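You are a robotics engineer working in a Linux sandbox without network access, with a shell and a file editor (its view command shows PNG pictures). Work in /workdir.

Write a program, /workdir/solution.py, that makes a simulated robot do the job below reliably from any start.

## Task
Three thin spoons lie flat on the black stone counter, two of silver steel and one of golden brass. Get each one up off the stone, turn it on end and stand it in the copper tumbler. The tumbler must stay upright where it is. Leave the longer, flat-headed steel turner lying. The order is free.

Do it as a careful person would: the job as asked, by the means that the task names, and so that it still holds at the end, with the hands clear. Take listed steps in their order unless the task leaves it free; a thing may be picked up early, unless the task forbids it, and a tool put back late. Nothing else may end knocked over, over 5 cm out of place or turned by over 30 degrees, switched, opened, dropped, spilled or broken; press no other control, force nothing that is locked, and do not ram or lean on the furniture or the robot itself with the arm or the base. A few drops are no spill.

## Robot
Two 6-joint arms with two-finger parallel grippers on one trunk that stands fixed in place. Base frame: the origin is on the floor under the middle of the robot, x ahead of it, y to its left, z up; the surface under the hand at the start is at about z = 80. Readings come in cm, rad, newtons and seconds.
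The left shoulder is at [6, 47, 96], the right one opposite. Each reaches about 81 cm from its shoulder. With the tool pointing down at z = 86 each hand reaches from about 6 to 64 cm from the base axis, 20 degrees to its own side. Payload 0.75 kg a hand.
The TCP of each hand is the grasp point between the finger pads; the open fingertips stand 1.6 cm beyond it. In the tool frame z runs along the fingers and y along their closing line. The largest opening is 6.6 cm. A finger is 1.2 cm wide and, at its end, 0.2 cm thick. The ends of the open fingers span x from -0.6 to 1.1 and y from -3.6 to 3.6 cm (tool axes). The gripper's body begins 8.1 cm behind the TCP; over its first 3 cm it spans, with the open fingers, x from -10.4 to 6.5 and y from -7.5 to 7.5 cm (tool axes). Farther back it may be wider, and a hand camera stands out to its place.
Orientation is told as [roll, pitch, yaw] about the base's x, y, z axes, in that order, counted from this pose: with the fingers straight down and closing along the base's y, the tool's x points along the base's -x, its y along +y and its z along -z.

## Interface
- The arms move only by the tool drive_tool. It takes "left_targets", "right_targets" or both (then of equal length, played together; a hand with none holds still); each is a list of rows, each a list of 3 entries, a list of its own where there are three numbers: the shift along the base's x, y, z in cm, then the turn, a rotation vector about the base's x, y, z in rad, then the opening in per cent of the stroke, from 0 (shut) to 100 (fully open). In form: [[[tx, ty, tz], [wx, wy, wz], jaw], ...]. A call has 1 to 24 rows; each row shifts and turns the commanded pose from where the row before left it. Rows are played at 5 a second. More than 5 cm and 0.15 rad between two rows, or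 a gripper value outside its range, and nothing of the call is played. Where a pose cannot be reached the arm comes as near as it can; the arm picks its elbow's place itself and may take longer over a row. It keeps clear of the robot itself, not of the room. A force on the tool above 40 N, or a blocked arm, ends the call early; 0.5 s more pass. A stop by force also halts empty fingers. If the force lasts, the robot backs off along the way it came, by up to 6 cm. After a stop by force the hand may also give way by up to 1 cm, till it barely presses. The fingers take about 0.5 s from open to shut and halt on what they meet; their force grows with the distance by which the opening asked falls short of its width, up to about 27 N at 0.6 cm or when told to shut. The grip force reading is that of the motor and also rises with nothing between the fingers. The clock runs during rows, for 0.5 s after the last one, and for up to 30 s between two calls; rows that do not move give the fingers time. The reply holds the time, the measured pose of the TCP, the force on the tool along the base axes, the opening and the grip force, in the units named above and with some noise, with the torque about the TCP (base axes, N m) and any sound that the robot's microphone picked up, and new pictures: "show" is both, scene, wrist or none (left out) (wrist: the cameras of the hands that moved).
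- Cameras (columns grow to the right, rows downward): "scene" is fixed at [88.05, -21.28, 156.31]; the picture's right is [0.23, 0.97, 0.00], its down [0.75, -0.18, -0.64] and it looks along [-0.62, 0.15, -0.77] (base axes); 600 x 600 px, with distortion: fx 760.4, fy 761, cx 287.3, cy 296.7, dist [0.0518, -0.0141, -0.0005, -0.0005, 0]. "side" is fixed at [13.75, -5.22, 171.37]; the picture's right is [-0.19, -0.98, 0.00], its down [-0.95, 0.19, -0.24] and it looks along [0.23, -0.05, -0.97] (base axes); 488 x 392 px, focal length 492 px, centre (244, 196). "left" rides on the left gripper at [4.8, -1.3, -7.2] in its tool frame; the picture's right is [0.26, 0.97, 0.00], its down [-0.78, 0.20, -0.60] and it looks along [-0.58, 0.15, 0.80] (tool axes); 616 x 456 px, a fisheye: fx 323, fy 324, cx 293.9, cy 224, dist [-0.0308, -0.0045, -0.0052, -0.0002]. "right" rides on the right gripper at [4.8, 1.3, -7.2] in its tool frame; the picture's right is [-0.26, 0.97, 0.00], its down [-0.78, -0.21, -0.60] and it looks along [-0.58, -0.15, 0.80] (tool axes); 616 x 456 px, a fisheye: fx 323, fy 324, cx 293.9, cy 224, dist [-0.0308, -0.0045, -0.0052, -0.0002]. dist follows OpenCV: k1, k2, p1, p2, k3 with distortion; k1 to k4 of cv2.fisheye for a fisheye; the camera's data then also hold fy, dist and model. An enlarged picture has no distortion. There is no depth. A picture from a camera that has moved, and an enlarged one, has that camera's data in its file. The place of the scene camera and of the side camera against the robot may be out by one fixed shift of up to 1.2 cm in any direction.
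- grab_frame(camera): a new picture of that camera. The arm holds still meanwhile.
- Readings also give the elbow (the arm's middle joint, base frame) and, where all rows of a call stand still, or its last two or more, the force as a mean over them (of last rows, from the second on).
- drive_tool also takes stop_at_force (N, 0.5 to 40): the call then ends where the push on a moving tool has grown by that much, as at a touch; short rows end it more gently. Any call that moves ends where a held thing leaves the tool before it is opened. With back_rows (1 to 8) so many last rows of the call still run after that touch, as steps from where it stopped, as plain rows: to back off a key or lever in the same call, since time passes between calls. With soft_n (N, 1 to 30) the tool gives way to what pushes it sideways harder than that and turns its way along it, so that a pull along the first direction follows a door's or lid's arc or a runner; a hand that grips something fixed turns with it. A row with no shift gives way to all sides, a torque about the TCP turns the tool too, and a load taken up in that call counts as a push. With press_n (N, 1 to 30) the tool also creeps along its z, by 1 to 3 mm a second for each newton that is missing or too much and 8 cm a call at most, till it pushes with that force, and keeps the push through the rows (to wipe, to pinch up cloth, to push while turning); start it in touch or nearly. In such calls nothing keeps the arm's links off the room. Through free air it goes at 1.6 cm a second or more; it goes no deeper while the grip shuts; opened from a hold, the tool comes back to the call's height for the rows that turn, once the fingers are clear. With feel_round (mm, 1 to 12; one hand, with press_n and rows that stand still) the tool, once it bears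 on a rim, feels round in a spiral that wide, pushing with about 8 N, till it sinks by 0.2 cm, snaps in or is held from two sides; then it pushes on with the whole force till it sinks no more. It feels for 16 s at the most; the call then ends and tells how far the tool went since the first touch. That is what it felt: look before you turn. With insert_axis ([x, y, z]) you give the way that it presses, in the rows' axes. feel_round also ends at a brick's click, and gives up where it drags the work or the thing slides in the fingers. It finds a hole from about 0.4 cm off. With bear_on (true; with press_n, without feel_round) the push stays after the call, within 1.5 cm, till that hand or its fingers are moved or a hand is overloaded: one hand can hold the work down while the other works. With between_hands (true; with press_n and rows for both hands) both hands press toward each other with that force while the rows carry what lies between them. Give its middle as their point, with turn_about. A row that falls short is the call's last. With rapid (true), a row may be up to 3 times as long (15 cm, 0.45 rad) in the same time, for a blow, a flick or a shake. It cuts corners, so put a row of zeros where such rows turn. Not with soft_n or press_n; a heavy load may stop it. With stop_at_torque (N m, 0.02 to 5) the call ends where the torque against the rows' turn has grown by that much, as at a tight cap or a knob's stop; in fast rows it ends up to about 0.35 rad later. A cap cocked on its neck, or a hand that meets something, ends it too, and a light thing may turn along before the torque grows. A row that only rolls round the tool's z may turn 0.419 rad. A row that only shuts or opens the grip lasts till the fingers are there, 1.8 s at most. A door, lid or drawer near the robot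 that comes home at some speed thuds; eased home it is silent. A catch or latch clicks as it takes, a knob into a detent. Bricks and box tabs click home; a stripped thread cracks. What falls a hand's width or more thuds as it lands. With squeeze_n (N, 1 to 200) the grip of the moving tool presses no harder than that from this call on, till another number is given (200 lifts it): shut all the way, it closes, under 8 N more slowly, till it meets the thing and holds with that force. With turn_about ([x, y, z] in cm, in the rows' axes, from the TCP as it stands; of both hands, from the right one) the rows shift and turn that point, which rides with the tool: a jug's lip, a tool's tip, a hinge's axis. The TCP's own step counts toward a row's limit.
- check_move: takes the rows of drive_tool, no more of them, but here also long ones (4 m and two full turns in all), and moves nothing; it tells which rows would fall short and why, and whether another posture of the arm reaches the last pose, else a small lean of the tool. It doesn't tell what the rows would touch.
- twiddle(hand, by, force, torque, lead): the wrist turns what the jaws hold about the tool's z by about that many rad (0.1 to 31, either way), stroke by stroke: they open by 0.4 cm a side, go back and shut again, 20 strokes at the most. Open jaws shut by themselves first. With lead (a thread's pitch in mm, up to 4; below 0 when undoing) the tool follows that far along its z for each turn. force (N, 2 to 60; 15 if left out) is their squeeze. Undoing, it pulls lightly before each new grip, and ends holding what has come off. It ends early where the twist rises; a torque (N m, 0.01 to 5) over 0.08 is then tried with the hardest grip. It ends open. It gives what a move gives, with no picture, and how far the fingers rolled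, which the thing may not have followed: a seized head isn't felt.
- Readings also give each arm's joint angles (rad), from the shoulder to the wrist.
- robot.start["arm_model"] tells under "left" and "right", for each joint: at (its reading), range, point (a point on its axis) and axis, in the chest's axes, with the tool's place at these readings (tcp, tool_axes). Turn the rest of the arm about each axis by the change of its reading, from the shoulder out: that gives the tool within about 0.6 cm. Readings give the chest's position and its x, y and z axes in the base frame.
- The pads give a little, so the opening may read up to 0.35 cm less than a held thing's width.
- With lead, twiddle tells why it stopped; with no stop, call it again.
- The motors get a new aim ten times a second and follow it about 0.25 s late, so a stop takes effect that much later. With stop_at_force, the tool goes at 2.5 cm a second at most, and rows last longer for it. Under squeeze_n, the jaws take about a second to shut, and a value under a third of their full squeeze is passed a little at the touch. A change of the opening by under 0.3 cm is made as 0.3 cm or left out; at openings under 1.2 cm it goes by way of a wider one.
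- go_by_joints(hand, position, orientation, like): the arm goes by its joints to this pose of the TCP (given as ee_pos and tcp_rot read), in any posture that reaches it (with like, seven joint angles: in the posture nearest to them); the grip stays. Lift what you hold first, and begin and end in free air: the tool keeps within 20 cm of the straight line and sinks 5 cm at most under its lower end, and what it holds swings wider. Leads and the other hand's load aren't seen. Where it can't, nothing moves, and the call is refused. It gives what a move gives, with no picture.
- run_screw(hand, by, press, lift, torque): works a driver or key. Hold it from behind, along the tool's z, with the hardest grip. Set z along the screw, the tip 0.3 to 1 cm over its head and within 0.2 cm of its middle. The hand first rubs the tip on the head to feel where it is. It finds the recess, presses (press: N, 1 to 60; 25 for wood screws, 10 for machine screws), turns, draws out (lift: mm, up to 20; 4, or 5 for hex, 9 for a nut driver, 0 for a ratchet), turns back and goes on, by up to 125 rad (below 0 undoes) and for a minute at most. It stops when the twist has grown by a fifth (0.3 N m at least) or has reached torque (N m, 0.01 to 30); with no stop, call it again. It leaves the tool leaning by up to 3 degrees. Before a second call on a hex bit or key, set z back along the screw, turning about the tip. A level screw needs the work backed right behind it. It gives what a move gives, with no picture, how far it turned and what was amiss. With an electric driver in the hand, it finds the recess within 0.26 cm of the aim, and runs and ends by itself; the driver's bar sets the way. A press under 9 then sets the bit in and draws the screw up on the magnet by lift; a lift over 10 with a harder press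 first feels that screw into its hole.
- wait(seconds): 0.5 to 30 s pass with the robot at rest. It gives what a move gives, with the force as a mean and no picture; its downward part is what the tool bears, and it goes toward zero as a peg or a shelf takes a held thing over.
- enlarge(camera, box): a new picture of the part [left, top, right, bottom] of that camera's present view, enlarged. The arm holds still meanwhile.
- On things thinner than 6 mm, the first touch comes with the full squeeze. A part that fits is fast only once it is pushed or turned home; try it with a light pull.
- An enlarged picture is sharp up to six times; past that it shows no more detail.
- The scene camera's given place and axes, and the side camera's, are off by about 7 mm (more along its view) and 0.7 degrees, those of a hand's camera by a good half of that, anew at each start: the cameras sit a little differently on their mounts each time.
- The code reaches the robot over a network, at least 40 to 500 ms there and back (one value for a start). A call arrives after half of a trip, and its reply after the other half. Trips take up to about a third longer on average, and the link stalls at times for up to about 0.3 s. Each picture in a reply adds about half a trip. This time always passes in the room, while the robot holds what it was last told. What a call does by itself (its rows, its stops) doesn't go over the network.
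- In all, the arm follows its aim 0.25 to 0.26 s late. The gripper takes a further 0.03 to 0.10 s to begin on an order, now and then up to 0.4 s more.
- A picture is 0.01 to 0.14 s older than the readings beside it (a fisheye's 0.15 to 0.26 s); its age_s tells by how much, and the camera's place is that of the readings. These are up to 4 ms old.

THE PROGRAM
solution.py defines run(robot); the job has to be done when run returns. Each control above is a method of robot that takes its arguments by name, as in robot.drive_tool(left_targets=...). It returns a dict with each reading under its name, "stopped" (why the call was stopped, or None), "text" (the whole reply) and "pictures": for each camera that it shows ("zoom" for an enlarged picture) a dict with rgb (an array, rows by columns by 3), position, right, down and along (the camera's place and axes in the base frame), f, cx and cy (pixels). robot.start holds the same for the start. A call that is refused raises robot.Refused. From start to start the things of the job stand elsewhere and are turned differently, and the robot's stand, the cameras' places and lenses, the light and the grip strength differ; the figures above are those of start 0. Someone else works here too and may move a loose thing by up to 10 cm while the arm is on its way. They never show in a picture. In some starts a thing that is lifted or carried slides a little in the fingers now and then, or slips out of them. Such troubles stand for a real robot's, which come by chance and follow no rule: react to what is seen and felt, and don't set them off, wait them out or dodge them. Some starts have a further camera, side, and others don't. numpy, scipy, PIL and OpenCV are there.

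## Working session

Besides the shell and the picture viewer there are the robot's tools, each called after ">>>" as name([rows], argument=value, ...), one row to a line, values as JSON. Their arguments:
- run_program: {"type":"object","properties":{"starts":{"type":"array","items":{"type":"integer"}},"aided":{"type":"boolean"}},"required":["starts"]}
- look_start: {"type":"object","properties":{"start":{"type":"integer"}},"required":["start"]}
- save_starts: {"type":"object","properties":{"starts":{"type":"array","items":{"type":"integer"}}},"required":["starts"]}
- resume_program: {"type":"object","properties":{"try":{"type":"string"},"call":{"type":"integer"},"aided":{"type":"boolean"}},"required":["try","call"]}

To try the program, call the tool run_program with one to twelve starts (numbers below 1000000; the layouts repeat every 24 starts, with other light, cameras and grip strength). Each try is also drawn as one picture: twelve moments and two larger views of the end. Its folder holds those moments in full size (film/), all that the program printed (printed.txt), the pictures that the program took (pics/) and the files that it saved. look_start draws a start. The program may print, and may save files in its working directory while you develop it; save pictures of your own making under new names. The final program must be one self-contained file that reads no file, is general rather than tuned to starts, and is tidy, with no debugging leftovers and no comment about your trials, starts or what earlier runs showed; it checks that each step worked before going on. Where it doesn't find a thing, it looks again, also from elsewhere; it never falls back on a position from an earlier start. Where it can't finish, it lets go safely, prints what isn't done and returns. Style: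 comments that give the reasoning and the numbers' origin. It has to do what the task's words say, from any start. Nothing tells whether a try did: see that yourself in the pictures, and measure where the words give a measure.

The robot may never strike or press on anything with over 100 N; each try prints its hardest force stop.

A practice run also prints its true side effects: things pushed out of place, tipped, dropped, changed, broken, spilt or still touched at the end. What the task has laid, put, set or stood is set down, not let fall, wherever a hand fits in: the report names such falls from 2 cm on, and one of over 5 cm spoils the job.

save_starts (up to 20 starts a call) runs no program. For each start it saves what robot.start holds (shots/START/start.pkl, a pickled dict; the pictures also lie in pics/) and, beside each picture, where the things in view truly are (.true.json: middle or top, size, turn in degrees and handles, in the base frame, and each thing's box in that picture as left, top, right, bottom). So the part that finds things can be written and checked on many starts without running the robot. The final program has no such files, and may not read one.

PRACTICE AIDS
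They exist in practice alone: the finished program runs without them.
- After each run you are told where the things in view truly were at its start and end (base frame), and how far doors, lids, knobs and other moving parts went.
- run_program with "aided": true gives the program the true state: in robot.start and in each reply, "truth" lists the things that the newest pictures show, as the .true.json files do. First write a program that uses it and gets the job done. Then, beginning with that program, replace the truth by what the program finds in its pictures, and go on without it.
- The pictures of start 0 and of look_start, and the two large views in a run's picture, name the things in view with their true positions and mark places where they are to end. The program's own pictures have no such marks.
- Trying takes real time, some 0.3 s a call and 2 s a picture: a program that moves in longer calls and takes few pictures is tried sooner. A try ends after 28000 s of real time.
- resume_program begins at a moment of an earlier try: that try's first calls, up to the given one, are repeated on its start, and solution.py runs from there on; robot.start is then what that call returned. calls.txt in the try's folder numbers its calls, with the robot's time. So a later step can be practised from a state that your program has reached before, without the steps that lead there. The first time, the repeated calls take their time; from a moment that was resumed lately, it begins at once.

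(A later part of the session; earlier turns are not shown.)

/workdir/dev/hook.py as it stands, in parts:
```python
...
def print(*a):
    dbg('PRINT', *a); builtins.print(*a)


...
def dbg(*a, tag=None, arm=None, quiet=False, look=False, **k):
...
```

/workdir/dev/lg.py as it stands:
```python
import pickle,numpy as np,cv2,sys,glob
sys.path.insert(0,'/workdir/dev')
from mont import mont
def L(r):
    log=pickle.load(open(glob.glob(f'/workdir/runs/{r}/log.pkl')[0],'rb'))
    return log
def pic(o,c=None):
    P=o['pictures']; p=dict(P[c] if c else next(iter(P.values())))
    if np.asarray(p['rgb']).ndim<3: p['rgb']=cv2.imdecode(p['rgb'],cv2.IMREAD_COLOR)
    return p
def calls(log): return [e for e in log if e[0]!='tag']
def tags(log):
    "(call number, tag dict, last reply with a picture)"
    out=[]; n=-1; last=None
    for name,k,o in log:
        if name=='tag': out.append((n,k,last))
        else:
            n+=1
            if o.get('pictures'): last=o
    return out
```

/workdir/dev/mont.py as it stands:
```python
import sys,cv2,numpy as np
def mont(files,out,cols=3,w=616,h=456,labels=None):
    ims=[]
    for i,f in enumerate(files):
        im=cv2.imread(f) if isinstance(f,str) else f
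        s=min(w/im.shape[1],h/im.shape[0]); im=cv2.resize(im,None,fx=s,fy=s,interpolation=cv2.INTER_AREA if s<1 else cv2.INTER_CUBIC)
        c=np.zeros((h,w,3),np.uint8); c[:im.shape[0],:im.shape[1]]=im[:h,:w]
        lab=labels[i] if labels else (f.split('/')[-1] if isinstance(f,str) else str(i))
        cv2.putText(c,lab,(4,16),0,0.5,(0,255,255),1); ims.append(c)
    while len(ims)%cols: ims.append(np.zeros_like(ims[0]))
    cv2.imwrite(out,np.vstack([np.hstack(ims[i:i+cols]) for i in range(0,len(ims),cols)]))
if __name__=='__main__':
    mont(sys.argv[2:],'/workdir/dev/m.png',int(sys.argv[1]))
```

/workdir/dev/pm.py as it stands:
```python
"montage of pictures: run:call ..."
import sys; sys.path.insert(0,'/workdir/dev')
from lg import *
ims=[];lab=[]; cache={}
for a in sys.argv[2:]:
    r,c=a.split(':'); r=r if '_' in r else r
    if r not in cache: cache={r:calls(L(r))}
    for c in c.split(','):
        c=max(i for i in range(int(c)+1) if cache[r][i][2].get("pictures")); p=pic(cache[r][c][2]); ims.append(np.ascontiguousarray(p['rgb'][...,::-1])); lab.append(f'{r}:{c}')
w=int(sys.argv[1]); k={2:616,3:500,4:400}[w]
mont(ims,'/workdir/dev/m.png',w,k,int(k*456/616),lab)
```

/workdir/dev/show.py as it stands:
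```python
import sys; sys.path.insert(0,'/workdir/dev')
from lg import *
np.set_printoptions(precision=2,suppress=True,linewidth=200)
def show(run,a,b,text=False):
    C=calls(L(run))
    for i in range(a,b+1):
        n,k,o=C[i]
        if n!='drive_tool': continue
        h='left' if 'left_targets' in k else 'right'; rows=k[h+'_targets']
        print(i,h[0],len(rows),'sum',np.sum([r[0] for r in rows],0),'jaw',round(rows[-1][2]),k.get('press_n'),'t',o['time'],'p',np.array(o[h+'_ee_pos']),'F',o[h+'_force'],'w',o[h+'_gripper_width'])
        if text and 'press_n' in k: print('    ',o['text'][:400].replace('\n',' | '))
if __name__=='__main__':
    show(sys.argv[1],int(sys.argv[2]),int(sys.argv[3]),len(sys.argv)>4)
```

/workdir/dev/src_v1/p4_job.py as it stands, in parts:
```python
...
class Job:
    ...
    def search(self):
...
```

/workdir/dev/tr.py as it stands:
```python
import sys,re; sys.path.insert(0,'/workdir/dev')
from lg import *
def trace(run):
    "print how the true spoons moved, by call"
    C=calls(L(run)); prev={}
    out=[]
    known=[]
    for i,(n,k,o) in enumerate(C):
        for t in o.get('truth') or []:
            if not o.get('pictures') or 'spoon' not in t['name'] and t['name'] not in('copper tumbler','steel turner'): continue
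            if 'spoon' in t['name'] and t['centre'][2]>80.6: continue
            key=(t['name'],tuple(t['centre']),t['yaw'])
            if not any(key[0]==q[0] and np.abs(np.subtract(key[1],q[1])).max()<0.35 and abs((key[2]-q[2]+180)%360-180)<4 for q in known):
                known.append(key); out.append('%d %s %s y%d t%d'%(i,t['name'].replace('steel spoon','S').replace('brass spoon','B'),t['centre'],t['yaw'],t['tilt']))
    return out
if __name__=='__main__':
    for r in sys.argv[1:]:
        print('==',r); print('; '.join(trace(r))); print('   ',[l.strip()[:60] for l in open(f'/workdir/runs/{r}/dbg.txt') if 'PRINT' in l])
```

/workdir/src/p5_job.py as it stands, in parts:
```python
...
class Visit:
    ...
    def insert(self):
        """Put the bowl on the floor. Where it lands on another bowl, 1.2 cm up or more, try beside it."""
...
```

>>> run_program(starts=[4,6,7,10,11,15,18,19,20,23,21,16], aided=true)

```text
start 4: the program ran to its end; ended at 238 s after 142 calls; force stops 0; side effects: none; picture: runs/010_start4/film.png
truly, at the start (base frame, cm): steel spoon middle [38.6, 28.3, 80.2], turned -45.0 degrees; tumbler top [33.7, 2.9, 80.4], turned -42.0 degrees; brass spoon middle [49.0, -14.4, 80.2], turned 106.0 degrees; steel spoon middle [51.6, 17.4, 80.2], turned -95.0 degrees; copper tumbler middle [33.8, 2.8, 84.9], turned -42.0 degrees; steel turner middle [65.0, -4.6, 80.1], turned -90.0 degrees
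truly, at the end (base frame, cm): steel spoon middle [34.9, 2.8, 87.6], turned -180.0 degrees; tumbler top [33.7, 2.9, 80.4], turned -42.0 degrees; brass spoon middle [36.1, 2.9, 88.7], turned -168.0 degrees; steel spoon middle [35.4, 2.4, 87.6], turned 175.0 degrees; big burner knob middle [49.5, -75.0, 86.2], turned to 0.0 degrees (shut 0.0, open 180.0)
truly, parts that move: big burner knob turns from 0 (shut) to 180 (open) degrees: 0 at the start, 0 to 0 on the way, 0 at the end; sink side top drawer slides from 0 (shut) to 368 (open) mm: 0 at the start, 0 to 0 on the way, 0 at the end; stove side top drawer slides from 0 (shut) to 368 (open) mm: 0 at the start, 0 to 0 on the way, 0 at the end; sink side middle drawer slides from 0 (shut) to 368 (open) mm: 0 at the start, 0 to 0 on the way, 0 at the end

start 6: the program ran to its end; ended at 343 s after 183 calls; force stops 0; side effects: none; picture: runs/010_start6/film.png
truly, at the start (base frame, cm): steel spoon middle [32.8, 32.2, 80.2], turned 169.0 degrees; tumbler top [35.5, 0.4, 80.4], turned 17.0 degrees; brass spoon middle [46.3, -25.2, 80.2], turned 15.0 degrees; steel spoon middle [58.8, 27.8, 80.2], turned -130.0 degrees; copper tumbler middle [35.6, 0.4, 84.9], turned 17.0 degrees; steel turner middle [65.0, -4.0, 80.1], turned -90.0 degrees
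truly, at the end (base frame, cm): steel spoon middle [36.5, 1.0, 87.5], turned -167.0 degrees; tumbler top [35.5, 0.4, 80.4], turned 17.0 degrees; brass spoon middle [37.7, -0.1, 88.6], turned 176.0 degrees; steel spoon middle [37.6, 1.0, 87.7], turned -179.0 degrees
Trying again: the spoon is no longer under the hand

start 7: the program ran to its end; ended at 276 s after 158 calls; force stops 0; side effects: none; picture: runs/010_start7/film.png
truly, at the start (base frame, cm): steel spoon middle [30.5, 24.0, 80.2], turned -146.0 degrees; tumbler top [28.5, -11.2, 80.4], turned -155.0 degrees; brass spoon middle [43.7, -22.9, 80.2], turned 81.0 degrees; steel spoon middle [43.3, 11.2, 80.2], turned -83.0 degrees; copper tumbler middle [28.4, -11.2, 84.9], turned -155.0 degrees; sink side top drawer middle [46.6, 5.5, 61.4], slid to 0.0 (shut 0.0, open 36.8); steel turner middle [54.4, -15.0, 80.1], turned -90.0 degrees
truly, at the end (base frame, cm): steel spoon middle [28.8, -13.0, 87.5], turned 118.0 degrees; tumbler top [28.5, -11.2, 80.4], turned -155.0 degrees; brass spoon middle [30.9, -11.5, 88.8], turned 178.0 degrees; steel spoon middle [29.6, -12.6, 87.6], turned 120.0 degrees; copper tumbler middle [28.4, -11.2, 84.9], turned -155.0 degrees
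truly, parts that move: sink side top drawer slides from 0 (shut) to 368 (open) mm: 0 at the start, 0 to 0 on the way, 0 at the end; stove side top drawer slides from 0 (shut) to 368 (open) mm: 0 at the start, 0 to 0 on the way, 0 at the end; sink side middle drawer slides from 0 (shut) to 368 (open) mm: 0 at the start, 0 to 0 on the way, 0 at the end
Trying again: the spoon is no longer under the hand

start 10: the program ran to its end; ended at 399 s after 190 calls; force stops 0; side effects: none; picture: runs/010_start10/film.png
truly, at the start (base frame, cm): steel spoon middle [40.8, 32.9, 80.2], turned -149.0 degrees; tumbler top [45.4, 1.3, 80.4], turned 102.0 degrees; brass spoon middle [58.2, -8.5, 80.2], turned -134.0 degrees; steel spoon middle [57.2, 29.6, 80.2], turned 23.0 degrees; copper tumbler middle [45.4, 1.4, 84.9], turned 102.0 degrees; steel turner middle [70.0, -0.9, 80.1], turned -90.0 degrees
truly, at the end (base frame, cm): steel spoon middle [46.4, 1.4, 87.7], turned -176.0 degrees; tumbler top [45.4, 1.3, 80.4], turned 102.0 degrees; brass spoon middle [47.9, 1.4, 88.8], turned -171.0 degrees; steel spoon middle [47.1, 1.3, 87.8], turned -174.0 degrees
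Trying again: the fingers did not catch the handle

start 11: the program ran to its end; ended at 247 s after 140 calls; force stops 0; side effects: none; picture: runs/010_start11/film.png
truly, at the start (base frame, cm): steel spoon middle [30.4, 31.8, 80.2], turned -175.0 degrees; tumbler top [32.3, 8.2, 80.4], turned -126.0 degrees; brass spoon middle [44.2, -23.2, 80.2], turned 79.0 degrees; steel spoon middle [50.3, 21.8, 80.2], turned -35.0 degrees; copper tumbler middle [32.2, 8.1, 84.9], turned -126.0 degrees; steel turner middle [65.0, -0.1, 80.1], turned -90.0 degrees; sink side top drawer middle [46.6, 5.5, 61.4], slid to 0.0 (shut 0.0, open 36.8)
truly, at the end (base frame, cm): steel spoon middle [33.4, 8.0, 87.6], turned 180.0 degrees; tumbler top [32.3, 8.2, 80.4], turned -126.0 degrees; brass spoon middle [34.3, 7.9, 88.6], turned 180.0 degrees; steel spoon middle [34.3, 8.4, 87.7], turned -174.0 degrees
truly, parts that move: sink side top drawer slides from 0 (shut) to 368 (open) mm: 0 at the start, 0 to 0 on the way, 0 at the end; sink side middle drawer slides from 0 (shut) to 368 (open) mm: 0 at the start, 0 to 0 on the way, 0 at the end; stove side top drawer slides from 0 (shut) to 368 (open) mm: 0 at the start, 0 to 0 on the way, 0 at the end

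start 15: the program ran to its end; ended at 330 s after 189 calls; force stops 0; side effects: none; picture: runs/010_start15/film.png
truly, at the start (base frame, cm): steel spoon middle [40.3, 17.5, 80.2], turned -106.0 degrees; tumbler top [51.9, 3.8, 80.4], turned 34.0 degrees; brass spoon middle [46.9, -18.0, 80.2], turned -150.0 degrees; steel spoon middle [49.3, 30.4, 80.2], turned -5.0 degrees; copper tumbler middle [52.0, 3.8, 84.9], turned 34.0 degrees
truly, at the end (base frame, cm): steel spoon middle [54.2, 3.7, 87.8], turned 179.0 degrees; tumbler top [51.9, 3.8, 80.4], turned 34.0 degrees; brass spoon middle [53.4, 5.4, 88.7], turned -129.0 degrees; steel spoon middle [53.3, 3.0, 87.5], turned 163.0 degrees
Trying again: the spoon is no longer under the hand

start 18: the program ran to its end; ended at 352 s after 208 calls; force stops 0; side effects: none; picture: runs/010_start18/film.png
truly, at the start (base frame, cm): steel spoon middle [34.8, 7.0, 80.2], turned 51.0 degrees; tumbler top [44.8, -14.2, 80.4], turned 153.0 degrees; brass spoon middle [39.2, -30.7, 80.2], turned -41.0 degrees; steel spoon middle [55.5, 9.3, 80.2], turned -78.0 degrees; copper tumbler middle [44.7, -14.2, 84.9], turned 153.0 degrees; steel turner middle [70.0, -18.5, 80.1], turned -90.0 degrees
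truly, at the end (base frame, cm): steel spoon middle [45.8, -14.4, 87.6], turned -179.0 degrees; tumbler top [44.9, -14.2, 80.4], turned 155.0 degrees; brass spoon middle [47.3, -13.9, 88.8], turned -172.0 degrees; steel spoon middle [46.8, -14.6, 87.7], turned 172.0 degrees
truly, parts that move: sink side top drawer slides from 0 (shut) to 368 (open) mm: 0 at the start, 0 to 0 on the way, 0 at the end; stove side top drawer slides from 0 (shut) to 368 (open) mm: 0 at the start, 0 to 0 on the way, 0 at the end; sink side middle drawer slides from 0 (shut) to 368 (open) mm: 0 at the start, 0 to 0 on the way, 0 at the end
Trying again: the spoon slipped out of the fingers
Trying again: the spoon slipped out of the fingers

start 19: the program ran to its end; ended at 372 s after 200 calls; force stops 0; side effects: none; picture: runs/010_start19/film.png
truly, at the start (base frame, cm): steel spoon middle [50.6, 44.5, 80.2], turned -43.0 degrees; tumbler top [38.4, 16.1, 80.4], turned -109.0 degrees; brass spoon middle [30.8, -10.1, 80.2], turned 141.0 degrees; steel spoon middle [57.9, 29.3, 80.2], turned 66.0 degrees; copper tumbler middle [38.4, 16.0, 84.9], turned -109.0 degrees; steel turner middle [65.0, 7.5, 80.1], turned -90.0 degrees; sink side top drawer middle [46.6, 10.5, 61.4], slid to 0.0 (shut 0.0, open 36.8)
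truly, at the end (base frame, cm): steel spoon middle [40.2, 17.0, 87.7], turned -165.0 degrees; tumbler top [38.5, 16.2, 80.4], turned -108.0 degrees; brass spoon middle [40.0, 17.1, 88.6], turned -168.0 degrees; steel spoon middle [40.7, 16.5, 87.7], turned -178.0 degrees; copper tumbler middle [38.5, 16.1, 84.9], turned -108.0 degrees; big burner knob middle [49.5, -75.0, 86.2], turned to 0.0 degrees (shut 0.0, open 180.0)
truly, parts that move: sink side top drawer slides from 0 (shut) to 368 (open) mm: 0 at the start, 0 to 0 on the way, 0 at the end; big burner knob turns from 0 (shut) to 180 (open) degrees: 0 at the start, 0 to 0 on the way, 0 at the end; sink side middle drawer slides from 0 (shut) to 368 (open) mm: 0 at the start, 0 to 0 on the way, 0 at the end
Trying again: the spoon is no longer under the hand
Trying again: the spoon is no longer under the hand

start 20: the program ran to its end; ended at 414 s after 202 calls; force stops 0; side effects: none; picture: runs/010_start20/film.png
truly, at the start (base frame, cm): steel spoon middle [47.5, 20.2, 80.2], turned -9.0 degrees; tumbler top [29.0, -4.3, 80.4], turned -13.0 degrees; brass spoon middle [38.3, -40.3, 80.2], turned -68.0 degrees; steel spoon middle [52.0, 8.7, 80.2], turned -172.0 degrees; copper tumbler middle [29.1, -4.3, 84.9], turned -13.0 degrees; steel turner middle [65.0, -16.2, 80.1], turned -90.0 degrees
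truly, at the end (base frame, cm): steel spoon middle [30.9, -5.0, 87.7], turned 166.0 degrees; tumbler top [29.0, -4.3, 80.4], turned -13.0 degrees; brass spoon middle [30.5, -3.9, 88.6], turned -174.0 degrees; steel spoon middle [31.3, -4.4, 87.8], turned -172.0 degrees; big burner knob middle [49.5, -75.0, 86.2], turned to 0.0 degrees (shut 0.0, open 180.0)
truly, parts that move: big burner knob turns from 0 (shut) to 180 (open) degrees: 0 at the start, 0 to 0 on the way, 0 at the end; sink side top drawer slides from 0 (shut) to 368 (open) mm: 0 at the start, 0 to 0 on the way, 0 at the end; sink side middle drawer slides from 0 (shut) to 368 (open) mm: 0 at the start, 0 to 0 on the way, 0 at the end; stove side top drawer slides from 0 (shut) to 368 (open) mm: 0 at the start, 0 to 0 on the way, 0 at the end
Trying again: the spoon is no longer under the hand
Trying again: the spoon slipped out of the fingers

start 23: the program ran to its end; ended at 330 s after 180 calls; force stops 0; side effects: none; picture: runs/010_start23/film.png
truly, at the start (base frame, cm): steel spoon middle [46.4, 29.2, 80.2], turned 47.0 degrees; tumbler top [34.1, 10.5, 80.4], turned -97.0 degrees; brass spoon middle [37.0, -10.4, 80.2], turned 92.0 degrees; steel spoon middle [64.6, 19.8, 80.2], turned 2.0 degrees; copper tumbler middle [34.1, 10.4, 84.9], turned -97.0 degrees; steel turner middle [70.0, -0.3, 80.1], turned -90.0 degrees
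truly, at the end (base frame, cm): steel spoon middle [34.9, 11.9, 87.3], turned -104.0 degrees; tumbler top [34.1, 10.5, 80.4], turned -97.0 degrees; brass spoon middle [36.1, 11.8, 88.8], turned -132.0 degrees; steel spoon middle [34.1, 12.3, 87.6], turned -121.0 degrees
truly, parts that move: sink side top drawer slides from 0 (shut) to 368 (open) mm: 0 at the start, 0 to 0 on the way, 0 at the end
Trying again: the spoon slipped out of the fingers

start 21: the program ran to its end; ended at 324 s after 197 calls; force stops 0; side effects: none; picture: runs/010_start21/film.png
truly, at the start (base frame, cm): steel spoon middle [39.8, 32.3, 80.2], turned -43.0 degrees; tumbler top [29.1, -7.6, 80.4], turned 124.0 degrees; brass spoon middle [44.9, -27.9, 80.2], turned 113.0 degrees; steel spoon middle [61.7, 16.0, 80.2], turned -143.0 degrees; copper tumbler middle [29.0, -7.5, 84.9], turned 124.0 degrees
truly, at the end (base frame, cm): steel spoon middle [30.6, -6.6, 87.6], turned -164.0 degrees; tumbler top [29.1, -7.6, 80.4], turned 124.0 degrees; brass spoon middle [31.4, -8.3, 88.8], turned 161.0 degrees; steel spoon middle [31.0, -7.2, 87.7], turned -175.0 degrees; big burner knob middle [49.5, -60.0, 86.2], turned to 0.0 degrees (shut 0.0, open 180.0); back burner knob middle [49.5, -71.5, 86.2], turned to 0.0 degrees (shut 0.0, open 180.0)
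truly, parts that move: big burner knob turns from 0 (shut) to 180 (open) degrees: 0 at the start, 0 to 0 on the way, 0 at the end; back burner knob turns from 0 (shut) to 180 (open) degrees: 0 at the start, 0 to 0 on the way, 0 at the end; stove side top drawer slides from 0 (shut) to 368 (open) mm: 0 at the start, 0 to 0 on the way, 0 at the end; sink side top drawer slides from 0 (shut) to 368 (open) mm: 0 at the start, 0 to 0 on the way, 0 at the end; sink side middle drawer slides from 0 (shut) to 368 (open) mm: 0 at the start, 0 to 0 on the way, 0 at the end

start 16: the program ran to its end; ended at 452 s after 257 calls; force stops 0; side effects: none; picture: runs/010_start16/film.png
truly, at the start (base frame, cm): steel spoon middle [53.0, 28.6, 80.2], turned 158.0 degrees; tumbler top [56.9, 2.4, 80.4], turned -59.0 degrees; brass spoon middle [47.3, -24.6, 80.2], turned -34.0 degrees; steel spoon middle [57.2, 17.5, 80.2], turned -176.0 degrees; copper tumbler middle [57.0, 2.3, 84.9], turned -59.0 degrees; steel turner middle [70.0, -10.2, 80.1], turned -90.0 degrees
truly, at the end (base frame, cm): steel spoon middle [58.7, 2.6, 87.6], turned 176.0 degrees; tumbler top [56.9, 2.4, 80.4], turned -59.0 degrees; brass spoon middle [57.9, 0.4, 88.6], turned 95.0 degrees; steel spoon middle [59.3, 1.9, 87.8], turned 152.0 degrees
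Trying again: the spoon is no longer under the hand
Trying again: the spoon is no longer under the hand
Trying again: the spoon slipped out of the fingers
```

```bash
cd /workdir; grep -H -E "stove|PRINT|track|slide|  in |STOP" runs/010_*/dbg.txt | cut -c15-120 | sed 's/dbg.txt://' ; python3 dev/tr.py 010_start6 010_start7 010_start15 010_start18 010_start19 010_start20 010_start23 010_start16 | cut -c1-900
```

```text
10/3| stove -49.0 
10/20| PRINT Trying again: the fingers did not catch the handle 
11/3| stove -49.5 
11/32|  slide -0.4 
11/75|  slide -0.35 
15/2| stove -56.5 
15/18|   track 0.5 0.0 0.05 
15/18| PRINT Trying again: the spoon is no longer under the hand 
16/2| stove -59.0 
16/80|   track 0.83 0.05 0.0 
16/80| PRINT Trying again: the spoon is no longer under the hand 
16/94|   track 0.83 0.35 0.0 
16/94| PRINT Trying again: the spoon is no longer under the hand 
16/114| STOP stopped in row 4 (left hand): the held thing left the tool; the commanded pose is now
16/114| PRINT Trying again: the spoon slipped out of the fingers 
16/249|  slide -0.4 
18/2| stove -51.5 
18/42|  slide -0.35 
18/66| STOP stopped in row 8 (left hand): the held thing left the tool; the commanded pose is now 
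18/66| PRINT Trying again: the spoon slipped out of the fingers 
18/120| STOP stopped in row 3 (right hand): the held thing left the tool; the commanded pose is no
18/120| PRINT Trying again: the spoon slipped out of the fingers 
18/158|  slide -0.7 
19/3| stove -47.0 
19/89|   in [-0.1 -0.1 -9.1] 0.69 
19/90|   in [-0.  -0.2 -9.1] 0.99 
19/106|   track 0.0 0.0 0.0 
19/106| PRINT Trying again: the spoon is no longer under the hand 
19/121|   track 1.0 0.41 0.0 
19/124|   track 0.67 0.22 0.0 
19/124| PRINT Trying again: the spoon is no longer under the hand 
20/2| stove -47.5 
20/12|   track 0.33 0.03 0.0 
20/12| PRINT Trying again: the spoon is no longer under the hand 
20/34| STOP stopped in row 4 (left hand): the held thing left the tool; the commanded pose is now 
20/34| PRINT Trying again: the spoon slipped out of the fingers 
20/190|   in [-1.1  0.  -5.7] 0.51 
20/192|   in [-1.2 -0.  -8.1] 0.53 
21/2| stove -33.5 
21/16| STOP stopped in row 1 (right hand): the held thing left the tool; the commanded pose is now
23/3| stove -53.5 
23/29| STOP stopped in row 3 (right hand): the held thing left the tool; the commanded pose is now
23/29| PRINT Trying again: the spoon slipped out of the fingers 
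23/125|  slide -0.3 
4/2| stove -45.5 
4/40|   in [ 0.7  0.  -8.6] 0.53 
4/132|   in [-1.4  0.1 -9.4] 0.51 
6/3| stove -54.5 
6/44|   track 0.0 0.0 0.14 
6/44| PRINT Trying again: the spoon is no longer under the hand 
6/173|   in [-1.2  0.  -9. ] 0.53 
7/2| stove -51.5 
7/18|   track 0.0 0.03 0.05 
7/18| PRINT Trying again: the spoon is no longer under the hand 
== 010_start6
0 S [32.8, 32.2, 80.2] y169 t0; 0 B [46.3, -25.2, 80.2] y15 t0; 0 S [58.8, 27.8, 80.2] y-130 t0; 0 copper tumbler [35.6, 0.4, 84.9] y17 t0; 0 steel turner [65.0, -4.0, 80.1] y-90 t0; 30 S [53.8, 27.5, 80.2] y-117 t0; 44 S [43.8, 26.6, 80.2] y-116 t0; 112 B [46.3, -24.8, 80.3] y14 t0
    ['44| PRINT Trying again: the spoon is no longer under the han']
== 010_start7
0 S [30.5, 24.0, 80.2] y-146 t0; 0 B [43.7, -22.9, 80.2] y81 t0; 0 S [43.3, 11.2, 80.2] y-83 t0; 0 copper tumbler [28.4, -11.2, 84.9] y-155 t0; 0 steel turner [54.4, -15.0, 80.1] y-90 t0; 18 B [40.5, -18.6, 80.2] y81 t0; 86 S [42.6, 10.9, 80.3] y-83 t3
    ['18| PRINT Trying again: the spoon is no longer under the han']
== 010_start15
0 S [40.3, 17.5, 80.2] y-106 t0; 0 B [46.9, -18.0, 80.2] y-150 t0; 0 S [49.3, 30.4, 80.2] y-5 t0; 0 copper tumbler [52.0, 3.8, 84.9] y34 t0; 10 steel turner [65.0, -2.0, 80.1] y-90 t0; 18 S [45.4, 21.8, 80.2] y-106 t0; 93 B [47.9, -17.9, 80.2] y143 t0; 122 B [48.3, -17.5, 80.3] y143 t1
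    ['18| PRINT Trying again: the spoon is no longer under the han']
== 010_start18
0 S [34.8, 7.0, 80.2] y51 t0; 0 B [39.2, -30.7, 80.2] y-41 t0; 0 S [55.5, 9.3, 80.2] y-78 t0; 0 copper tumbler [44.7, -14.2, 84.9] y153 t0; 0 steel turner [70.0, -18.5, 80.1] y-90 t0; 25 B [38.8, -31.1, 80.3] y-39 t0; 69 S [52.7, 10.2, 80.2] y-53 t0; 95 S [49.1, 7.1, 80.2] y39 t0; 116 S [48.9, 7.5, 80.3] y38 t1; 123 S [48.2, 6.7, 80.2] y39 t0
    ['66| PRINT Trying again: the spoon slipped out of the fingers', '120| PRINT Trying again: the spoon slipped out of the finger']
== 010_start19
0 S [50.6, 44.5, 80.2] y-43 t0; 0 B [30.8, -10.1, 80.2] y141 t0; 0 S [57.9, 29.3, 80.2] y66 t0; 0 copper tumbler [38.4, 16.0, 84.9] y-109 t0; 0 steel turner [65.0, 7.5, 80.1] y-90 t0; 106 B [39.9, -8.9, 80.2] y132 t0; 143 B [40.6, -8.2, 80.3] y131 t1; 156 B [38.5, -7.9, 80.2] y-98 t0; 175 B [38.1, -8.0, 80.3] y-98 t1
    ['106| PRINT Trying again: the spoon is no longer under the ha', '124| PRINT Trying again: the spoon is no longer under the ha']
== 010_start20
0 S [47.5, 20.2, 80.2] y-9 t0; 0 B [38.3, -40.3, 80.2] y-68 t0; 0 S [52.0, 8.7, 80.2] y-172 t0; 0 copper tumbler [29.1, -4.3, 84.9] y-13 t0; 0 steel turner [65.0, -16.2, 80.1] y-90 t0; 12 S [46.1, 5.4, 80.2] y-172 t0; 40 S [46.7, 5.2, 80.2] y-172 t0; 68 S [46.1, 3.6, 80.2] y78 t0
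    ['12| PRINT Trying again: the spoon is no longer under the han', '34| PRINT Trying again: the spoon slipped out of the fingers']
== 010_start23
0 S [46.4, 29.2, 80.2] y47 t0; 0 B [37.0, -10.4, 80.2] y92 t0; 0 S [64.6, 19.8, 80.2] y2 t0; 0 copper tumbler [34.1, 10.4, 84.9] y-97 t0; 0 steel turner [70.0, -0.3, 80.1] y-90 t0; 31 B [37.1, -11.0, 80.2] y92 t0; 57 B [36.5, -10.8, 80.3] y92 t2
    ['29| PRINT Trying again: the spoon slipped out of the fingers']
== 010_start16
0 S [53.0, 28.6, 80.2] y158 t0; 0 B [47.3, -24.6, 80.2] y-34 t0; 0 S [57.2, 17.5, 80.2] y-176 t0; 0 copper tumbler [57.0, 2.3, 84.9] y-59 t0; 0 steel turner [70.0, -10.2, 80.1] y-90 t0; 30 S [50.2, 15.4, 80.2] y-121 t0; 80 S [45.0, 33.1, 80.2] y157 t0; 128 B [47.6, -24.2, 80.3] y-35 t1; 140 B [41.4, -12.2, 80.2] y-62 t0; 165 B [40.9, -12.7, 80.4] y-63 t4; 211 S [45.7, 32.1, 80.2] y-161 t0; 233 S [45.9, 31.3, 80.3] y-163 t1
    ['80| PRINT Trying again: the spoon is no longer under the han', '94| PRINT Trying again: the spoon is no longer under the han', '114| PRINT Trying again: the spoon slipped out of the finger']
```

```bash
cd /workdir && for r in runs/010_*; do echo "== $r"; grep -E " sag| centred| bottom| over" $r/dbg.txt | python3 -c "
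import sys,re
out=[]
for l in sys.stdin:
    l=l.strip(); n,rest=l.split('|',1); rest=rest.strip()
    if rest.startswith('over'): out.append('\n  %s o%s'%(n,rest.split()[1]))
    elif rest.startswith('sag'): out.append('sag '+rest.split()[1])
    else:
        T=re.findall(r'T\(([^)]*)\)',rest); est=re.search(r'\[[^]]*\]',rest).group()
        top=max(T,key=lambda t:float(t.split('f')[-1])) if T else ''
        out.append(rest[0]+est+' T'+top)
print(re.sub(r' +',' ',' | '.join(out)))
"; done | grep -v '^$' | cut -c1-260
```

```text
== runs/010_start10
 80 o0.48 | sag 0.0 | c[ 0.6 -0.2 1.6] T[ 2.7 -0.5] y-169 t80 f91.7 | b[ 0.7 0.2 -9.4] T[2.5 0. ] y-173 t80 f80.4 | 
 130 o0.42 | sag -0.5 | c[-0.4 0.2 3.5] T[1.5 0.4] y-167 t79 f93.5 | b[-0.3 0. -9.5] T[2.5 0. ] y-171 t80 f80.4 | 
 173 o0.43 | sag 0.0 | c[-1.3 -0.1 3.1] T[1. 0.2] y-171 t76 f93.2 | b[-1.4 -0.1 -9.5] T[1. 0.] y-176 t74 f80.5
== runs/010_start11
 32 o0.27 | sag None | c[0.5 0.2 1.5] T[1.5 0.2] y179 t84 f91.6 | b[ 0.8 -0. -9.3] T[1.8 0.1] y-174 t84 f80.9 | 
 75 o0.45 | sag 0.5 | c[-0.5 0.2 2.8] T[ 2.6 -0.1] y-179 t76 f93.4 | b[-0.3 -0. -9.3] T[2.4 0.1] y-173 t74 f80.9 | 
 121 o0.22 | sag None | c[-1.3 -0. 1.9] T[ 0.6 -0.2] y180 t74 f91.9 | b[-1.2 0.1 -9.4] T[ 0.7 -0.1] y180 t74 f80.5
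== runs/010_start15
 53 o0.43 | sag 0.0 | c[ 0.5 -0.2 3.9] T[ 1.3 -0.4] y-171 t84 f93.7 | b[ 0.7 0.1 -9.5] T[ 1.8 -0.1] y176 t83 f80.5 | 
 129 o0.45 | sag 0.0 | c[-0.3 0.2 4.3] T[0.7 1.1] y-137 t81 f94.1 | b[-0.2 -0.2 -9.6] T[ 2.2 -0.1] y176 t80 f80.4 | 
 172 o0.48 | sag -1.0 | c[-1.2 0.1 1.6] T[ 0.5 -0.4] y177 t78 f91.5 | b[-1.4 0.1 -9.9] T[ 2.2 -0.1] y176 t80 f80.4
== runs/010_start16
 59 o0.38 | sag -1.0 | c[ 0.5 -0.1 2. ] T[ 1.8 -0.1] y153 t83 f91.8 | b[ 0.6 0.2 -9.1] T[ 1.9 -0.3] y154 t83 f80.6 | 
 172 o0.43 | sag 2.0 | c[-0.3 -0.1 4.1] T[1.4 0.5] y166 t82 f94.0 | b[-0.4 -0.1 -9.4] T[ 1.6 -0.1] y157 t80 f80.3 | 
 240 o0.35 | sag 1.5 | c[-1.4 0.1 1.5] T[1.3 0.7] y172 t76 f91.0 | b[-1. -0. -8.9] T[1.7 0.3] y174 t77 f80.6
== runs/010_start18
 32 o0.23 | sag None | c[0.7 0. 1.9] T[3. 0.4] y-176 t85 f92.0 | b[ 0.8 -0. -9.1] T[2.5 0.3] y-170 t82 f80.8 | 
 149 o0.32 | sag None | c[-0.5 -0.1 2.8] T[ 1.4 -0.4] y178 t76 f92.9 | b[-0.2 -0. -8.7] T[ 1.9 -0.1] y-179 t77 f81.1 | 
 191 o0.33 | sag None | c[-1.3 -0.1 2.5] T[ 1. -0.5] y178 t72 f92.6 | b[-1.1 -0.1 -9.3] T[ 1.1 -0.3] y-179 t71 f80.7
== runs/010_start19
 37 o0.43 | sag 3.5 | c[0.6 0.3 2.3] T[2.7 1.8] y-163 t79 f92.2 | b[ 1. -0. -9.2] T[2.4 0.8] y-167 t78 f80.4 | 
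 79 o0.43 | sag 0.5 | c[-0.2 0.1 1.9] T[2.2 1.2] y-167 t77 f91.9 | b[-0.3 0.2 -9.1] T[1.7 0.9] y-166 t74 f80.7 | 
 183 o0.45 | sag 0.0 | c[-1.5 0.3 1.7] T[1.9 1.6] y-170 t75 f91.8 | b[-1.2 -0.1 -9. ] T[1.7 0.9] y-170 t74 f80.7
== runs/010_start20
 95 o0.48 | sag 4.0 | c[ 0.6 -0.2 1.9] T[1.9 0. ] y-173 t81 f92.1 | b[ 0.8 -0.1 -9.2] T[ 2.1 -0.1] y-173 t81 f80.8 | 
 138 o0.48 | sag -0.5 | c[-0.6 0.1 2.6] T[ 1.2 -0.8] y162 t79 f92.9 | b[-0.4 -0. -9.3] T[ 1.4 -0.7] y163 t79 f80.9 | 
 183 o0.45 | sag 0.0 | c[-1.3 0. 1.8] T[1. 0.6] y-173 t76 f92.0 | b[-1.2 0.1 -9.4] T[1. 0.4] y-175 t76 f80.7
== runs/010_start21
 58 o0.35 | sag None | c[ 0.5 -0. 1.2] T[ 2.3 -0.6] y162 t79 f91.1 | b[ 0.8 -0.1 -9.3] T[ 2.3 -0.8] y161 t78 f80.3 | 
 133 o0.38 | sag 0.0 | c[-0.6 -0.2 2.1] T[1.8 0.1] y-168 t77 f91.8 | b[-0.3 0. -9.1] T[2. 0.5] y-169 t77 f80.5 | 
 179 o0.38 | sag 0.0 | c[-1.6 -0.1 1.7] T[1.3 0.5] y-170 t74 f91.5 | b[-1.3 -0. -9.4] T[1.5 0.7] y-170 t74 f80.3
== runs/010_start23
 64 o0.45 | sag 0.5 | c[ 0.4 -0.1 1.6] T[1.8 0.6] y-136 t83 f91.3 | b[ 0.7 -0. -9.5] T[1.9 1.2] y-134 t83 f80.7 | 
 114 o0.42 | sag 0.0 | c[-0.3 -0.1 1.9] T[1.2 0.4] y-151 t78 f92.0 | b[-0.3 -0. -9.1] T[1.2 1. ] y-146 t79 f81.1 | 
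 161 o0.48 | sag 3.5 | c[-1.2 -0.3 1.9] T[0.8 0.2] y-152 t74 f92.2 | b[-1. 0.1 -9.3] T[0.7 0.9] y-152 t75 f80.7
== runs/010_start4
 32 o0.53 | sag 0.5 | c[0.7 0.1 2.2] T[ 2.6 -0.6] y168 t80 f92.4 | b[ 0.6 -0.1 -9.5] T[ 2.2 -0.4] y173 t79 f80.4 | 
 78 o0.38 | sag None | c[-0.5 0.1 1.8] T[ 0.6 -0.4] y178 t79 f91.7 | b[-0.3 0. -9.4] T[ 1. -0.2] y180 t79 f80.6 | 
 122 o0.37 | sag -1.0 | c[-1.2 -0. 2. ] T[ 0.6 -0.2] y-178 t78 f91.9 | b[-1.3 0.1 -9.3] T[0.5 0.1] y-180 t78 f80.8
== runs/010_start6
 75 o0.2 | sag None | 
 77 o0.28 | c[0.6 0.2 3.3] T[1.6 1.5] y-151 t80 f93.3 | b[ 0.7 -0.1 -9.3] T[1.5 1.1] y-159 t80 f80.6 | 
 119 o0.45 | sag 0.0 | c[-0.5 -0. 2.6] T[ 1.8 -0.6] y170 t78 f92.6 | b[-0.5 -0.1 -9.3] T[ 1.7 -0.4] y176 t77 f80.7 | 
 163 o0.25 | sag None | c[-1.2 -0.2 1.5] T[0.8 0.2] y-169 t73 f91.7 | b[-1.2 0. -9.4] T[0.6 0.5] y-168 t73 f80.6
== runs/010_start7
 49 o0.45 | sag None | c[ 0.6 -0.2 0.9] T[ 2.1 -0.3] y179 t81 f90.8 | b[ 0.7 -0.1 -9.1] T[ 2.1 -0.5] y170 t81 f80.8 | 
 94 o0.43 | sag 0.0 | c[-0.5 -0.2 2.1] T[ 0.5 -0.7] y128 t82 f91.8 | b[-0.4 0.1 -9.4] T[ 0.9 -0.6] y127 t82 f80.5 | 
 140 o0.43 | sag 0.0 | c[-1.4 -0. 1.4] T[ 0.1 -0.4] y136 t78 f90.6 | b[-1. -0.1 -9.1] T[ 0.4 -0.6] y138 t78 f80.3
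```

```bash
cd /workdir && f(){ echo "== $1"; awk -F'|' -v a=$2 -v b=$3 '$1>=a && $1<=b' runs/010_start$1/dbg.txt | cut -c1-150; python3 dev/show.py 010_start$1 $4 $3 | cut -c1-150; }; f 21 8 20 12; f 10 10 20 14; f 16 104 114 109; f 18 56 66 61; f 18 112 120 115; f 20 26 34 29; f 23 20 29 24
```

```text
== 21
8| sight [(-0.95, [0.4, -0.6, 0.8], 15.55)] 
11|  near [ 0.2 -0.4  2.2] 
15|  down [ 0.4 -0.6  0. ] z 80.59 
16| STOP stopped in row 1 (right hand): the held thing left the tool; the commanded pose is now the 
17|  shut w 0.45 z 80.53 
12 r 10 sum [0. 0. 0.] jaw 52 6 t 19.8 p [ 43.07 -22.66  82.63] F [-1.4, 0.8, 8.4] w 3.43
13 r 5 sum [0. 0. 0.] jaw 52 6 t 21.4 p [ 43.06 -22.69  82.18] F [1.7, 3.9, 8.1] w 3.39
14 r 5 sum [0. 0. 0.] jaw 52 6 t 23.0 p [ 43.09 -22.68  82.17] F [-0.6, 1.5, 11.9] w 3.46
16 r 5 sum [0. 0. 0.] jaw 30 6 t 24.7 p [ 43.23 -22.7   82.11] F [-1.1, -2.0, -0.9] w 1.96
17 r 6 sum [0. 0. 0.] jaw 0 6 t 27.5 p [ 43.36 -22.57  82.1 ] F [-3.0, -0.6, 11.0] w 0.45
18 r 5 sum [0.  0.  3.7] jaw 0 None t 29.1 p [ 42.76 -23.11  83.52] F [-0.5, -0.2, -9.0] w 0.45
19 r 4 sum [0.6  0.54 2.28] jaw 0 None t 30.5 p [ 43.46 -22.44  85.71] F [2.8, 2.7, -7.6] w 0.45
20 r 11 sum [ 0.31  5.51 -0.11] jaw 0 None t 33.5 p [ 43.99 -16.62  87.14] F [-3.6, -2.1, 3.0] w 0.45
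== 10
10| sight [(-0.92, [-1.3, -0.2, 0.8], 15.55)] 
13|  near [-0.2 -0.4  2.3] 
15|  near [ 0.1 -0.3  1.8] 
18|  down [ 0.3 -0.4 -0.3] z 80.32 
20|  shut w 2.33 z 80.3 
20| PRINT Trying again: the fingers did not catch the handle 
14 r 2 sum [ 0.19 -0.41 -0.54] jaw 52 None t 27.7 p [ 53.89 -13.01  83.75] F [-1.6, -0.3, 3.6] w 3.41
16 r 10 sum [0. 0. 0.] jaw 52 6 t 31.2 p [ 53.94 -13.05  81.9 ] F [4.0, 1.5, 12.6] w 3.41
17 r 5 sum [0. 0. 0.] jaw 52 6 t 33.1 p [ 53.94 -13.05  81.91] F [2.2, 1.8, 10.7] w 3.41
19 r 5 sum [0. 0. 0.] jaw 30 6 t 36.0 p [ 53.88 -12.92  81.9 ] F [-1.4, -0.3, 10.1] w 2.33
20 r 6 sum [0. 0. 0.] jaw 0 6 t 38.2 p [ 53.92 -12.9   81.89] F [3.1, 3.1, 10.9] w 2.33
== 16
105|  near [-0.5  0.3  1.9] 
107|  near [-0.1  0.4  1.4] 
110|  down [-1.   0.4 -0.3] z 80.42 
112|  shut w 0.73 z 80.35 
114| STOP stopped in row 4 (left hand): the held thing left the tool; the commanded pose is now the  
114| PRINT Trying again: the spoon slipped out of the fingers 
109 l 5 sum [0. 0. 0.] jaw 52 6 t 194.6 p [48.08 31.84 82.01] F [-3.6, 0.7, 9.0] w 3.39
111 l 5 sum [0. 0. 0.] jaw 30 6 t 196.8 p [48.02 31.64 81.98] F [-11.7, 0.5, 12.2] w 2.03
112 l 6 sum [0. 0. 0.] jaw 0 6 t 198.9 p [48.23 31.6  81.94] F [-1.3, -1.4, 12.1] w 0.73
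113 l 5 sum [0.  0.  3.7] jaw 0 None t 200.6 p [47.31 32.06 83.18] F [-0.6, -0.8, -10.1] w 0.73
114 l 4 sum [ 0.92 -0.46  2.46] jaw 0 None t 202.5 p [48.38 31.69 85.79] F [-7.0, 3.1, -1.7] w 0.0
== 18
56|  near [-0.2 -0.1  2.8] 
59|  down [-0.1 -0.  -0.1] z 80.11 
61|  shut w 0.79 z 80.1 
62|  refit [ 2.4 -0.  -0.9] [-0.95, 0.017, 0.311] [1.0, 1.0, 0.55] w 0.79 
65|  refit [ 2.4 -0.  -0.8] [-0.955, 0.016, 0.295] [1.0, 1.0, 0.55] w 0.79 
66| STOP stopped in row 8 (left hand): the held thing left the tool; the commanded pose is now the  
66| PRINT Trying again: the spoon slipped out of the fingers 
61 l 6 sum [0. 0. 0.] jaw 0 6 t 108.7 p [54.36 13.5  81.69] F [-3.9, 2.8, 9.7] w 0.79
63 l 5 sum [0.  0.  3.7] jaw 0 None t 110.4 p [53.81 13.89 82.39] F [-4.9, 2.7, -6.6] w 0.79
64 l 4 sum [ 0.55 -0.39  3.  ] jaw 0 None t 111.7 p [54.41 13.53 84.96] F [0.1, -0.7, -8.7] w 0.79
66 l 24 sum [-8.26 -8.76  0.23] jaw 0 None t 114.3 p [50.83 11.74 88.87] F [-0.3, 0.3, -1.0] w 0.0
== 18
113|  down [0.1 0.  0.2] z 80.19 
115|  shut w 0.8 z 80.18 
116|  refit [ 2.5 -0.4 -0.9] [-0.924, -0.023, 0.382] [1.0, 0.41, 0.18] w 0.8 
119|  refit [ 2.5 -0.4 -0.9] [-0.927, -0.019, 0.374] [1.0, 0.41, 0.09] w 0.8 
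120| STOP stopped in row 3 (right hand): the held thing left the tool; the commanded pose is now the 
120| PRINT Trying again: the spoon slipped out of the fingers 
115 r 6 sum [0. 0. 0.] jaw 0 6 t 197.2 p [45.22  4.46 81.78] F [11.8, 20.8, 9.9] w 0.8
117 r 5 sum [0.  0.  3.7] jaw 0 None t 198.8 p [45.27  3.39 82.55] F [-9.4, -13.1, -6.1] w 0.8
118 r 4 sum [-0.05  1.07  2.93] jaw 0 None t 200.2 p [45.34  4.21 84.5 ] F [-3.4, -5.0, -8.1] w 0.8
120 r 24 sum [ -1.45 -17.93  26.2 ] jaw 0 None t 201.7 p [45.39  4.12 89.72] F [-19.2, -25.5, -2.8] w 0.0
== 20
27|  near [-0.2 -0.3  1.6] 
30|  down [-0.2 -0.1  0.5] z 80.33 
32|  shut w 0.55 z 80.29 
34| STOP stopped in row 4 (left hand): the held thing left the tool; the commanded pose is now the  
34| PRINT Trying again: the spoon slipped out of the fingers 
29 l 5 sum [0. 0. 0.] jaw 52 6 t 56.8 p [44.54  5.45 81.92] F [3.0, -4.2, 9.2] w 3.45
31 l 5 sum [0. 0. 0.] jaw 30 6 t 59.4 p [44.54  5.59 81.87] F [-3.7, 4.9, 10.3] w 2.13
32 l 6 sum [0. 0. 0.] jaw 0 6 t 61.7 p [44.64  5.39 81.88] F [-0.3, 0.5, 9.0] w 0.55
33 l 5 sum [0.  0.  3.7] jaw 0 None t 63.5 p [44.09  6.09 82.36] F [-0.3, 1.6, -7.7] w 0.53
34 l 4 sum [ 0.55 -0.7   3.22] jaw 0 None t 65.8 p [44.65  5.18 85.45] F [-3.4, 2.1, -0.6] w 0.0
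== 23
21|  near [ 0.4 -0.   1.8] 
24|  down [ 0.8 -0.3 -0.3] z 80.78 
26|  shut w 0.82 z 80.72 
27|  refit [ 3.2  0.2 -1.4] [-0.955, -0.019, 0.295] [1.0, 1.0, 0.64] w 0.82 
29| STOP stopped in row 3 (right hand): the held thing left the tool; the commanded pose is now the 
29| PRINT Trying again: the spoon slipped out of the fingers 
25 r 5 sum [0. 0. 0.] jaw 30 6 t 49.5 p [ 37.46 -16.11  82.34] F [-4.6, -4.5, 10.5] w 2.08
26 r 6 sum [0. 0. 0.] jaw 0 6 t 51.6 p [ 37.57 -16.04  82.32] F [-4.7, -2.3, 11.5] w 0.82
28 r 5 sum [0.  0.  3.7] jaw 0 None t 53.7 p [ 37.11 -16.53  83.82] F [0.0, -0.3, -9.3] w 0.8
29 r 3 sum [0.46 0.49 2.2 ] jaw 0 None t 55.6 p [ 37.66 -15.99  86.05] F [0.5, -0.3, 0.6] w 0.0
```

```bash
cd /workdir && python3 dev/pm.py 3 010_start16:94 010_start19:121,124 010_start10:18 010_start21:14 010_start18:62
```

```text
(no output)
```

View /workdir/dev/m.png

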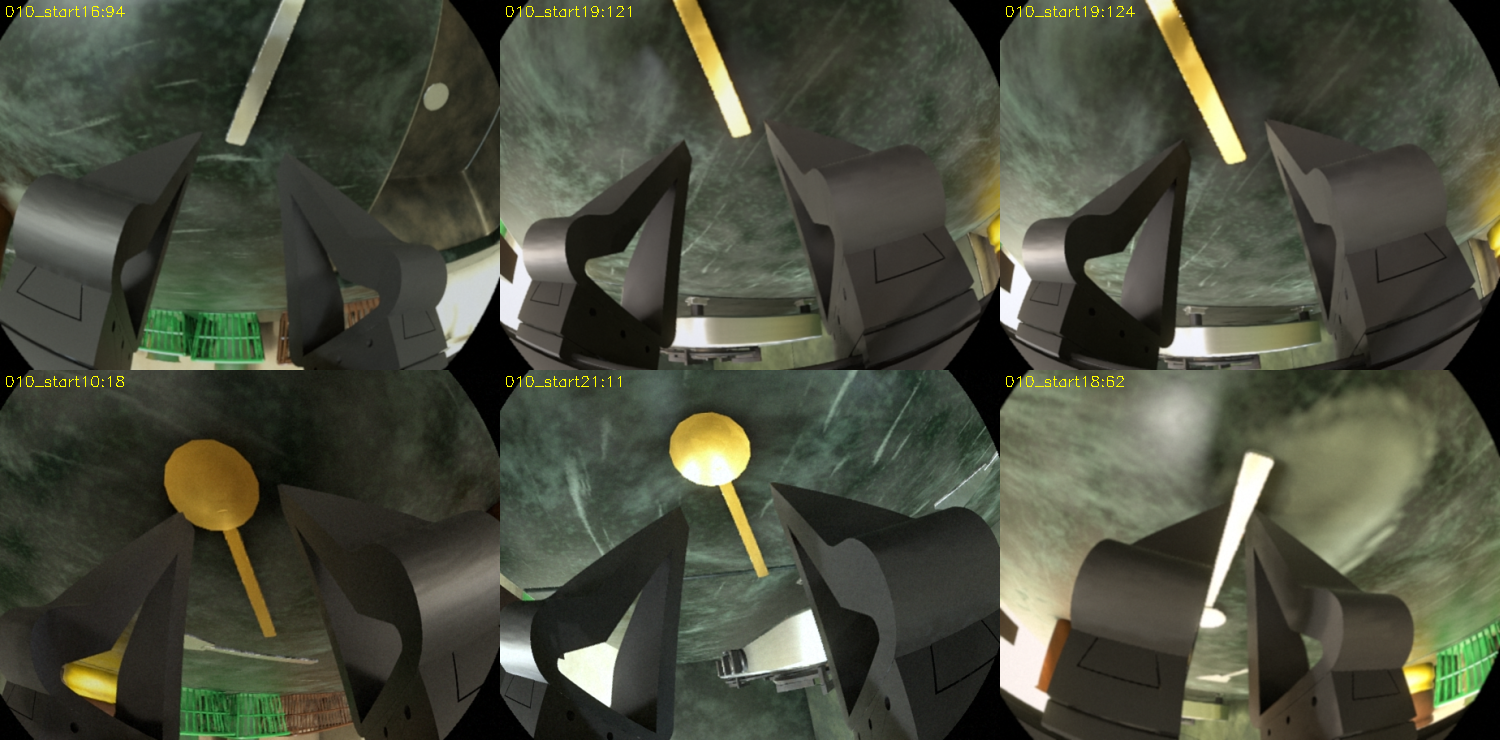

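```bash
cd /workdir && grep -h -B3 -A1 -E "track" runs/010_start16/dbg.txt runs/010_start19/dbg.txt | cut -c1-140 | sed -n 6,30p; cat > dev/t_len.py <<'E'
import sys,os,re; sys.path.insert(0,'/workdir/dev')
from lg import *
import ast
for r in sorted(glob.glob('runs/'+sys.argv[1]+'*')):
    lying=[]
    for l in open(r+'/dbg.txt'):
        if '| survey' in l: lying=ast.literal_eval(l[l.index('] ')+2:].strip()) if 'None' not in l else []
        if '| PLAN' in l: plan=l.split('PLAN')[1].split('(')[0].strip()
        if '| sight' in l:
            f=ast.literal_eval(l.split('sight')[1].strip())
            print(r[14:],l.split('|')[0],plan,[x[2] for x in lying],[(x[0],x[1][2],x[2]) for x in f])
E
python3 dev/t_len.py 010 | grep -E " 3.14| 2.8| 3.4| 3.7| 2.5"
```

```text
--
87| PLAN left 2.6 3.14 15 (array([46., 32.]), -160) 
89| sight [(-0.89, [-1.8, -1.2, 0.1], 15.55)] 
92|  near [-0.1  0.5  2.1] 
94|   track 0.83 0.35 0.0 
94| PRINT Trying again: the spoon is no longer under the hand 
--
100| survey [40.  18.3 88.3] [([30.0, -11.0], 142, 17.55)] 
100| PLAN right 2.6 3.14 15 (array([38., -8.]), -100) 
103| sight [(-0.94, [-0.8, 0.8, -0.0], 15.55)] 
106|   track 0.0 0.0 0.0 
106| PRINT Trying again: the spoon is no longer under the hand 
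--
114| sight [(-0.98, [-0.1, 0.2, -0.3], 17.55)] 
117|  near [0.2 0.6 2.6] 
119|  near [0.1 0.  3. ] 
121|   track 1.0 0.41 0.0 
121|  near [-0.1 -0.2  2.1] 
124|   track 0.67 0.22 0.0 
124| PRINT Trying again: the spoon is no longer under the hand 
10 10 right 12.05 3.14 15 [15.55, 17.55, 15.55] [(-0.92, 0.8, 15.55)]
10 30 right 7.5 3.14 30 [15.55, 17.55, 15.55] [(-0.94, 0.4, 15.55)]
15 72 right 5 3.14 15 [17.55, 15.55] [(-0.93, 0.7, 15.55)]
16 9 left 10.05 3.14 15 [15.55, 15.55, 17.55] [(-0.86, -0.4, 15.55)]
16 77 left 2.6 3.14 15 [15.55, 17.55] [(-0.89, 0.4, 15.55)]
16 89 left 2.6 3.14 15 [15.55, 17.55] [(-0.89, 0.1, 15.55)]
16 102 left 5 3.14 15 [15.55, 17.55] [(-0.89, 0.2, 15.55)]
16 191 left 2.6 3.14 0 [15.55] [(-0.86, -0.1, 15.55)]
19 103 right 2.6 3.14 15 [17.55] [(-0.94, -0.0, 15.55)]
19 114 right 2.6 3.14 15 [17.55] [(-0.98, -0.3, 17.55)]
20 9 left 10.05 3.14 15 [15.55, 17.55, 15.55] [(-0.89, 0.1, 15.55)]
20 22 left 10.05 3.14 15 [17.55, 15.55, 15.55] [(-0.9, 0.2, 15.55)]
20 44 left 7.5 3.14 15 [17.55, 15.55, 15.55] [(-0.89, 0.2, 15.55)]
21 8 right 12.05 3.14 30 [15.55, 15.55, 17.55] [(-0.95, 0.8, 15.55)]
21 78 left 10.05 3.14 40 [15.55, 15.55] [(-0.98, 0.3, 15.55)]
6 10 left 7.5 3.14 15 [17.55, 15.55, 15.55] [(-0.91, 0.7, 15.55)]
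```

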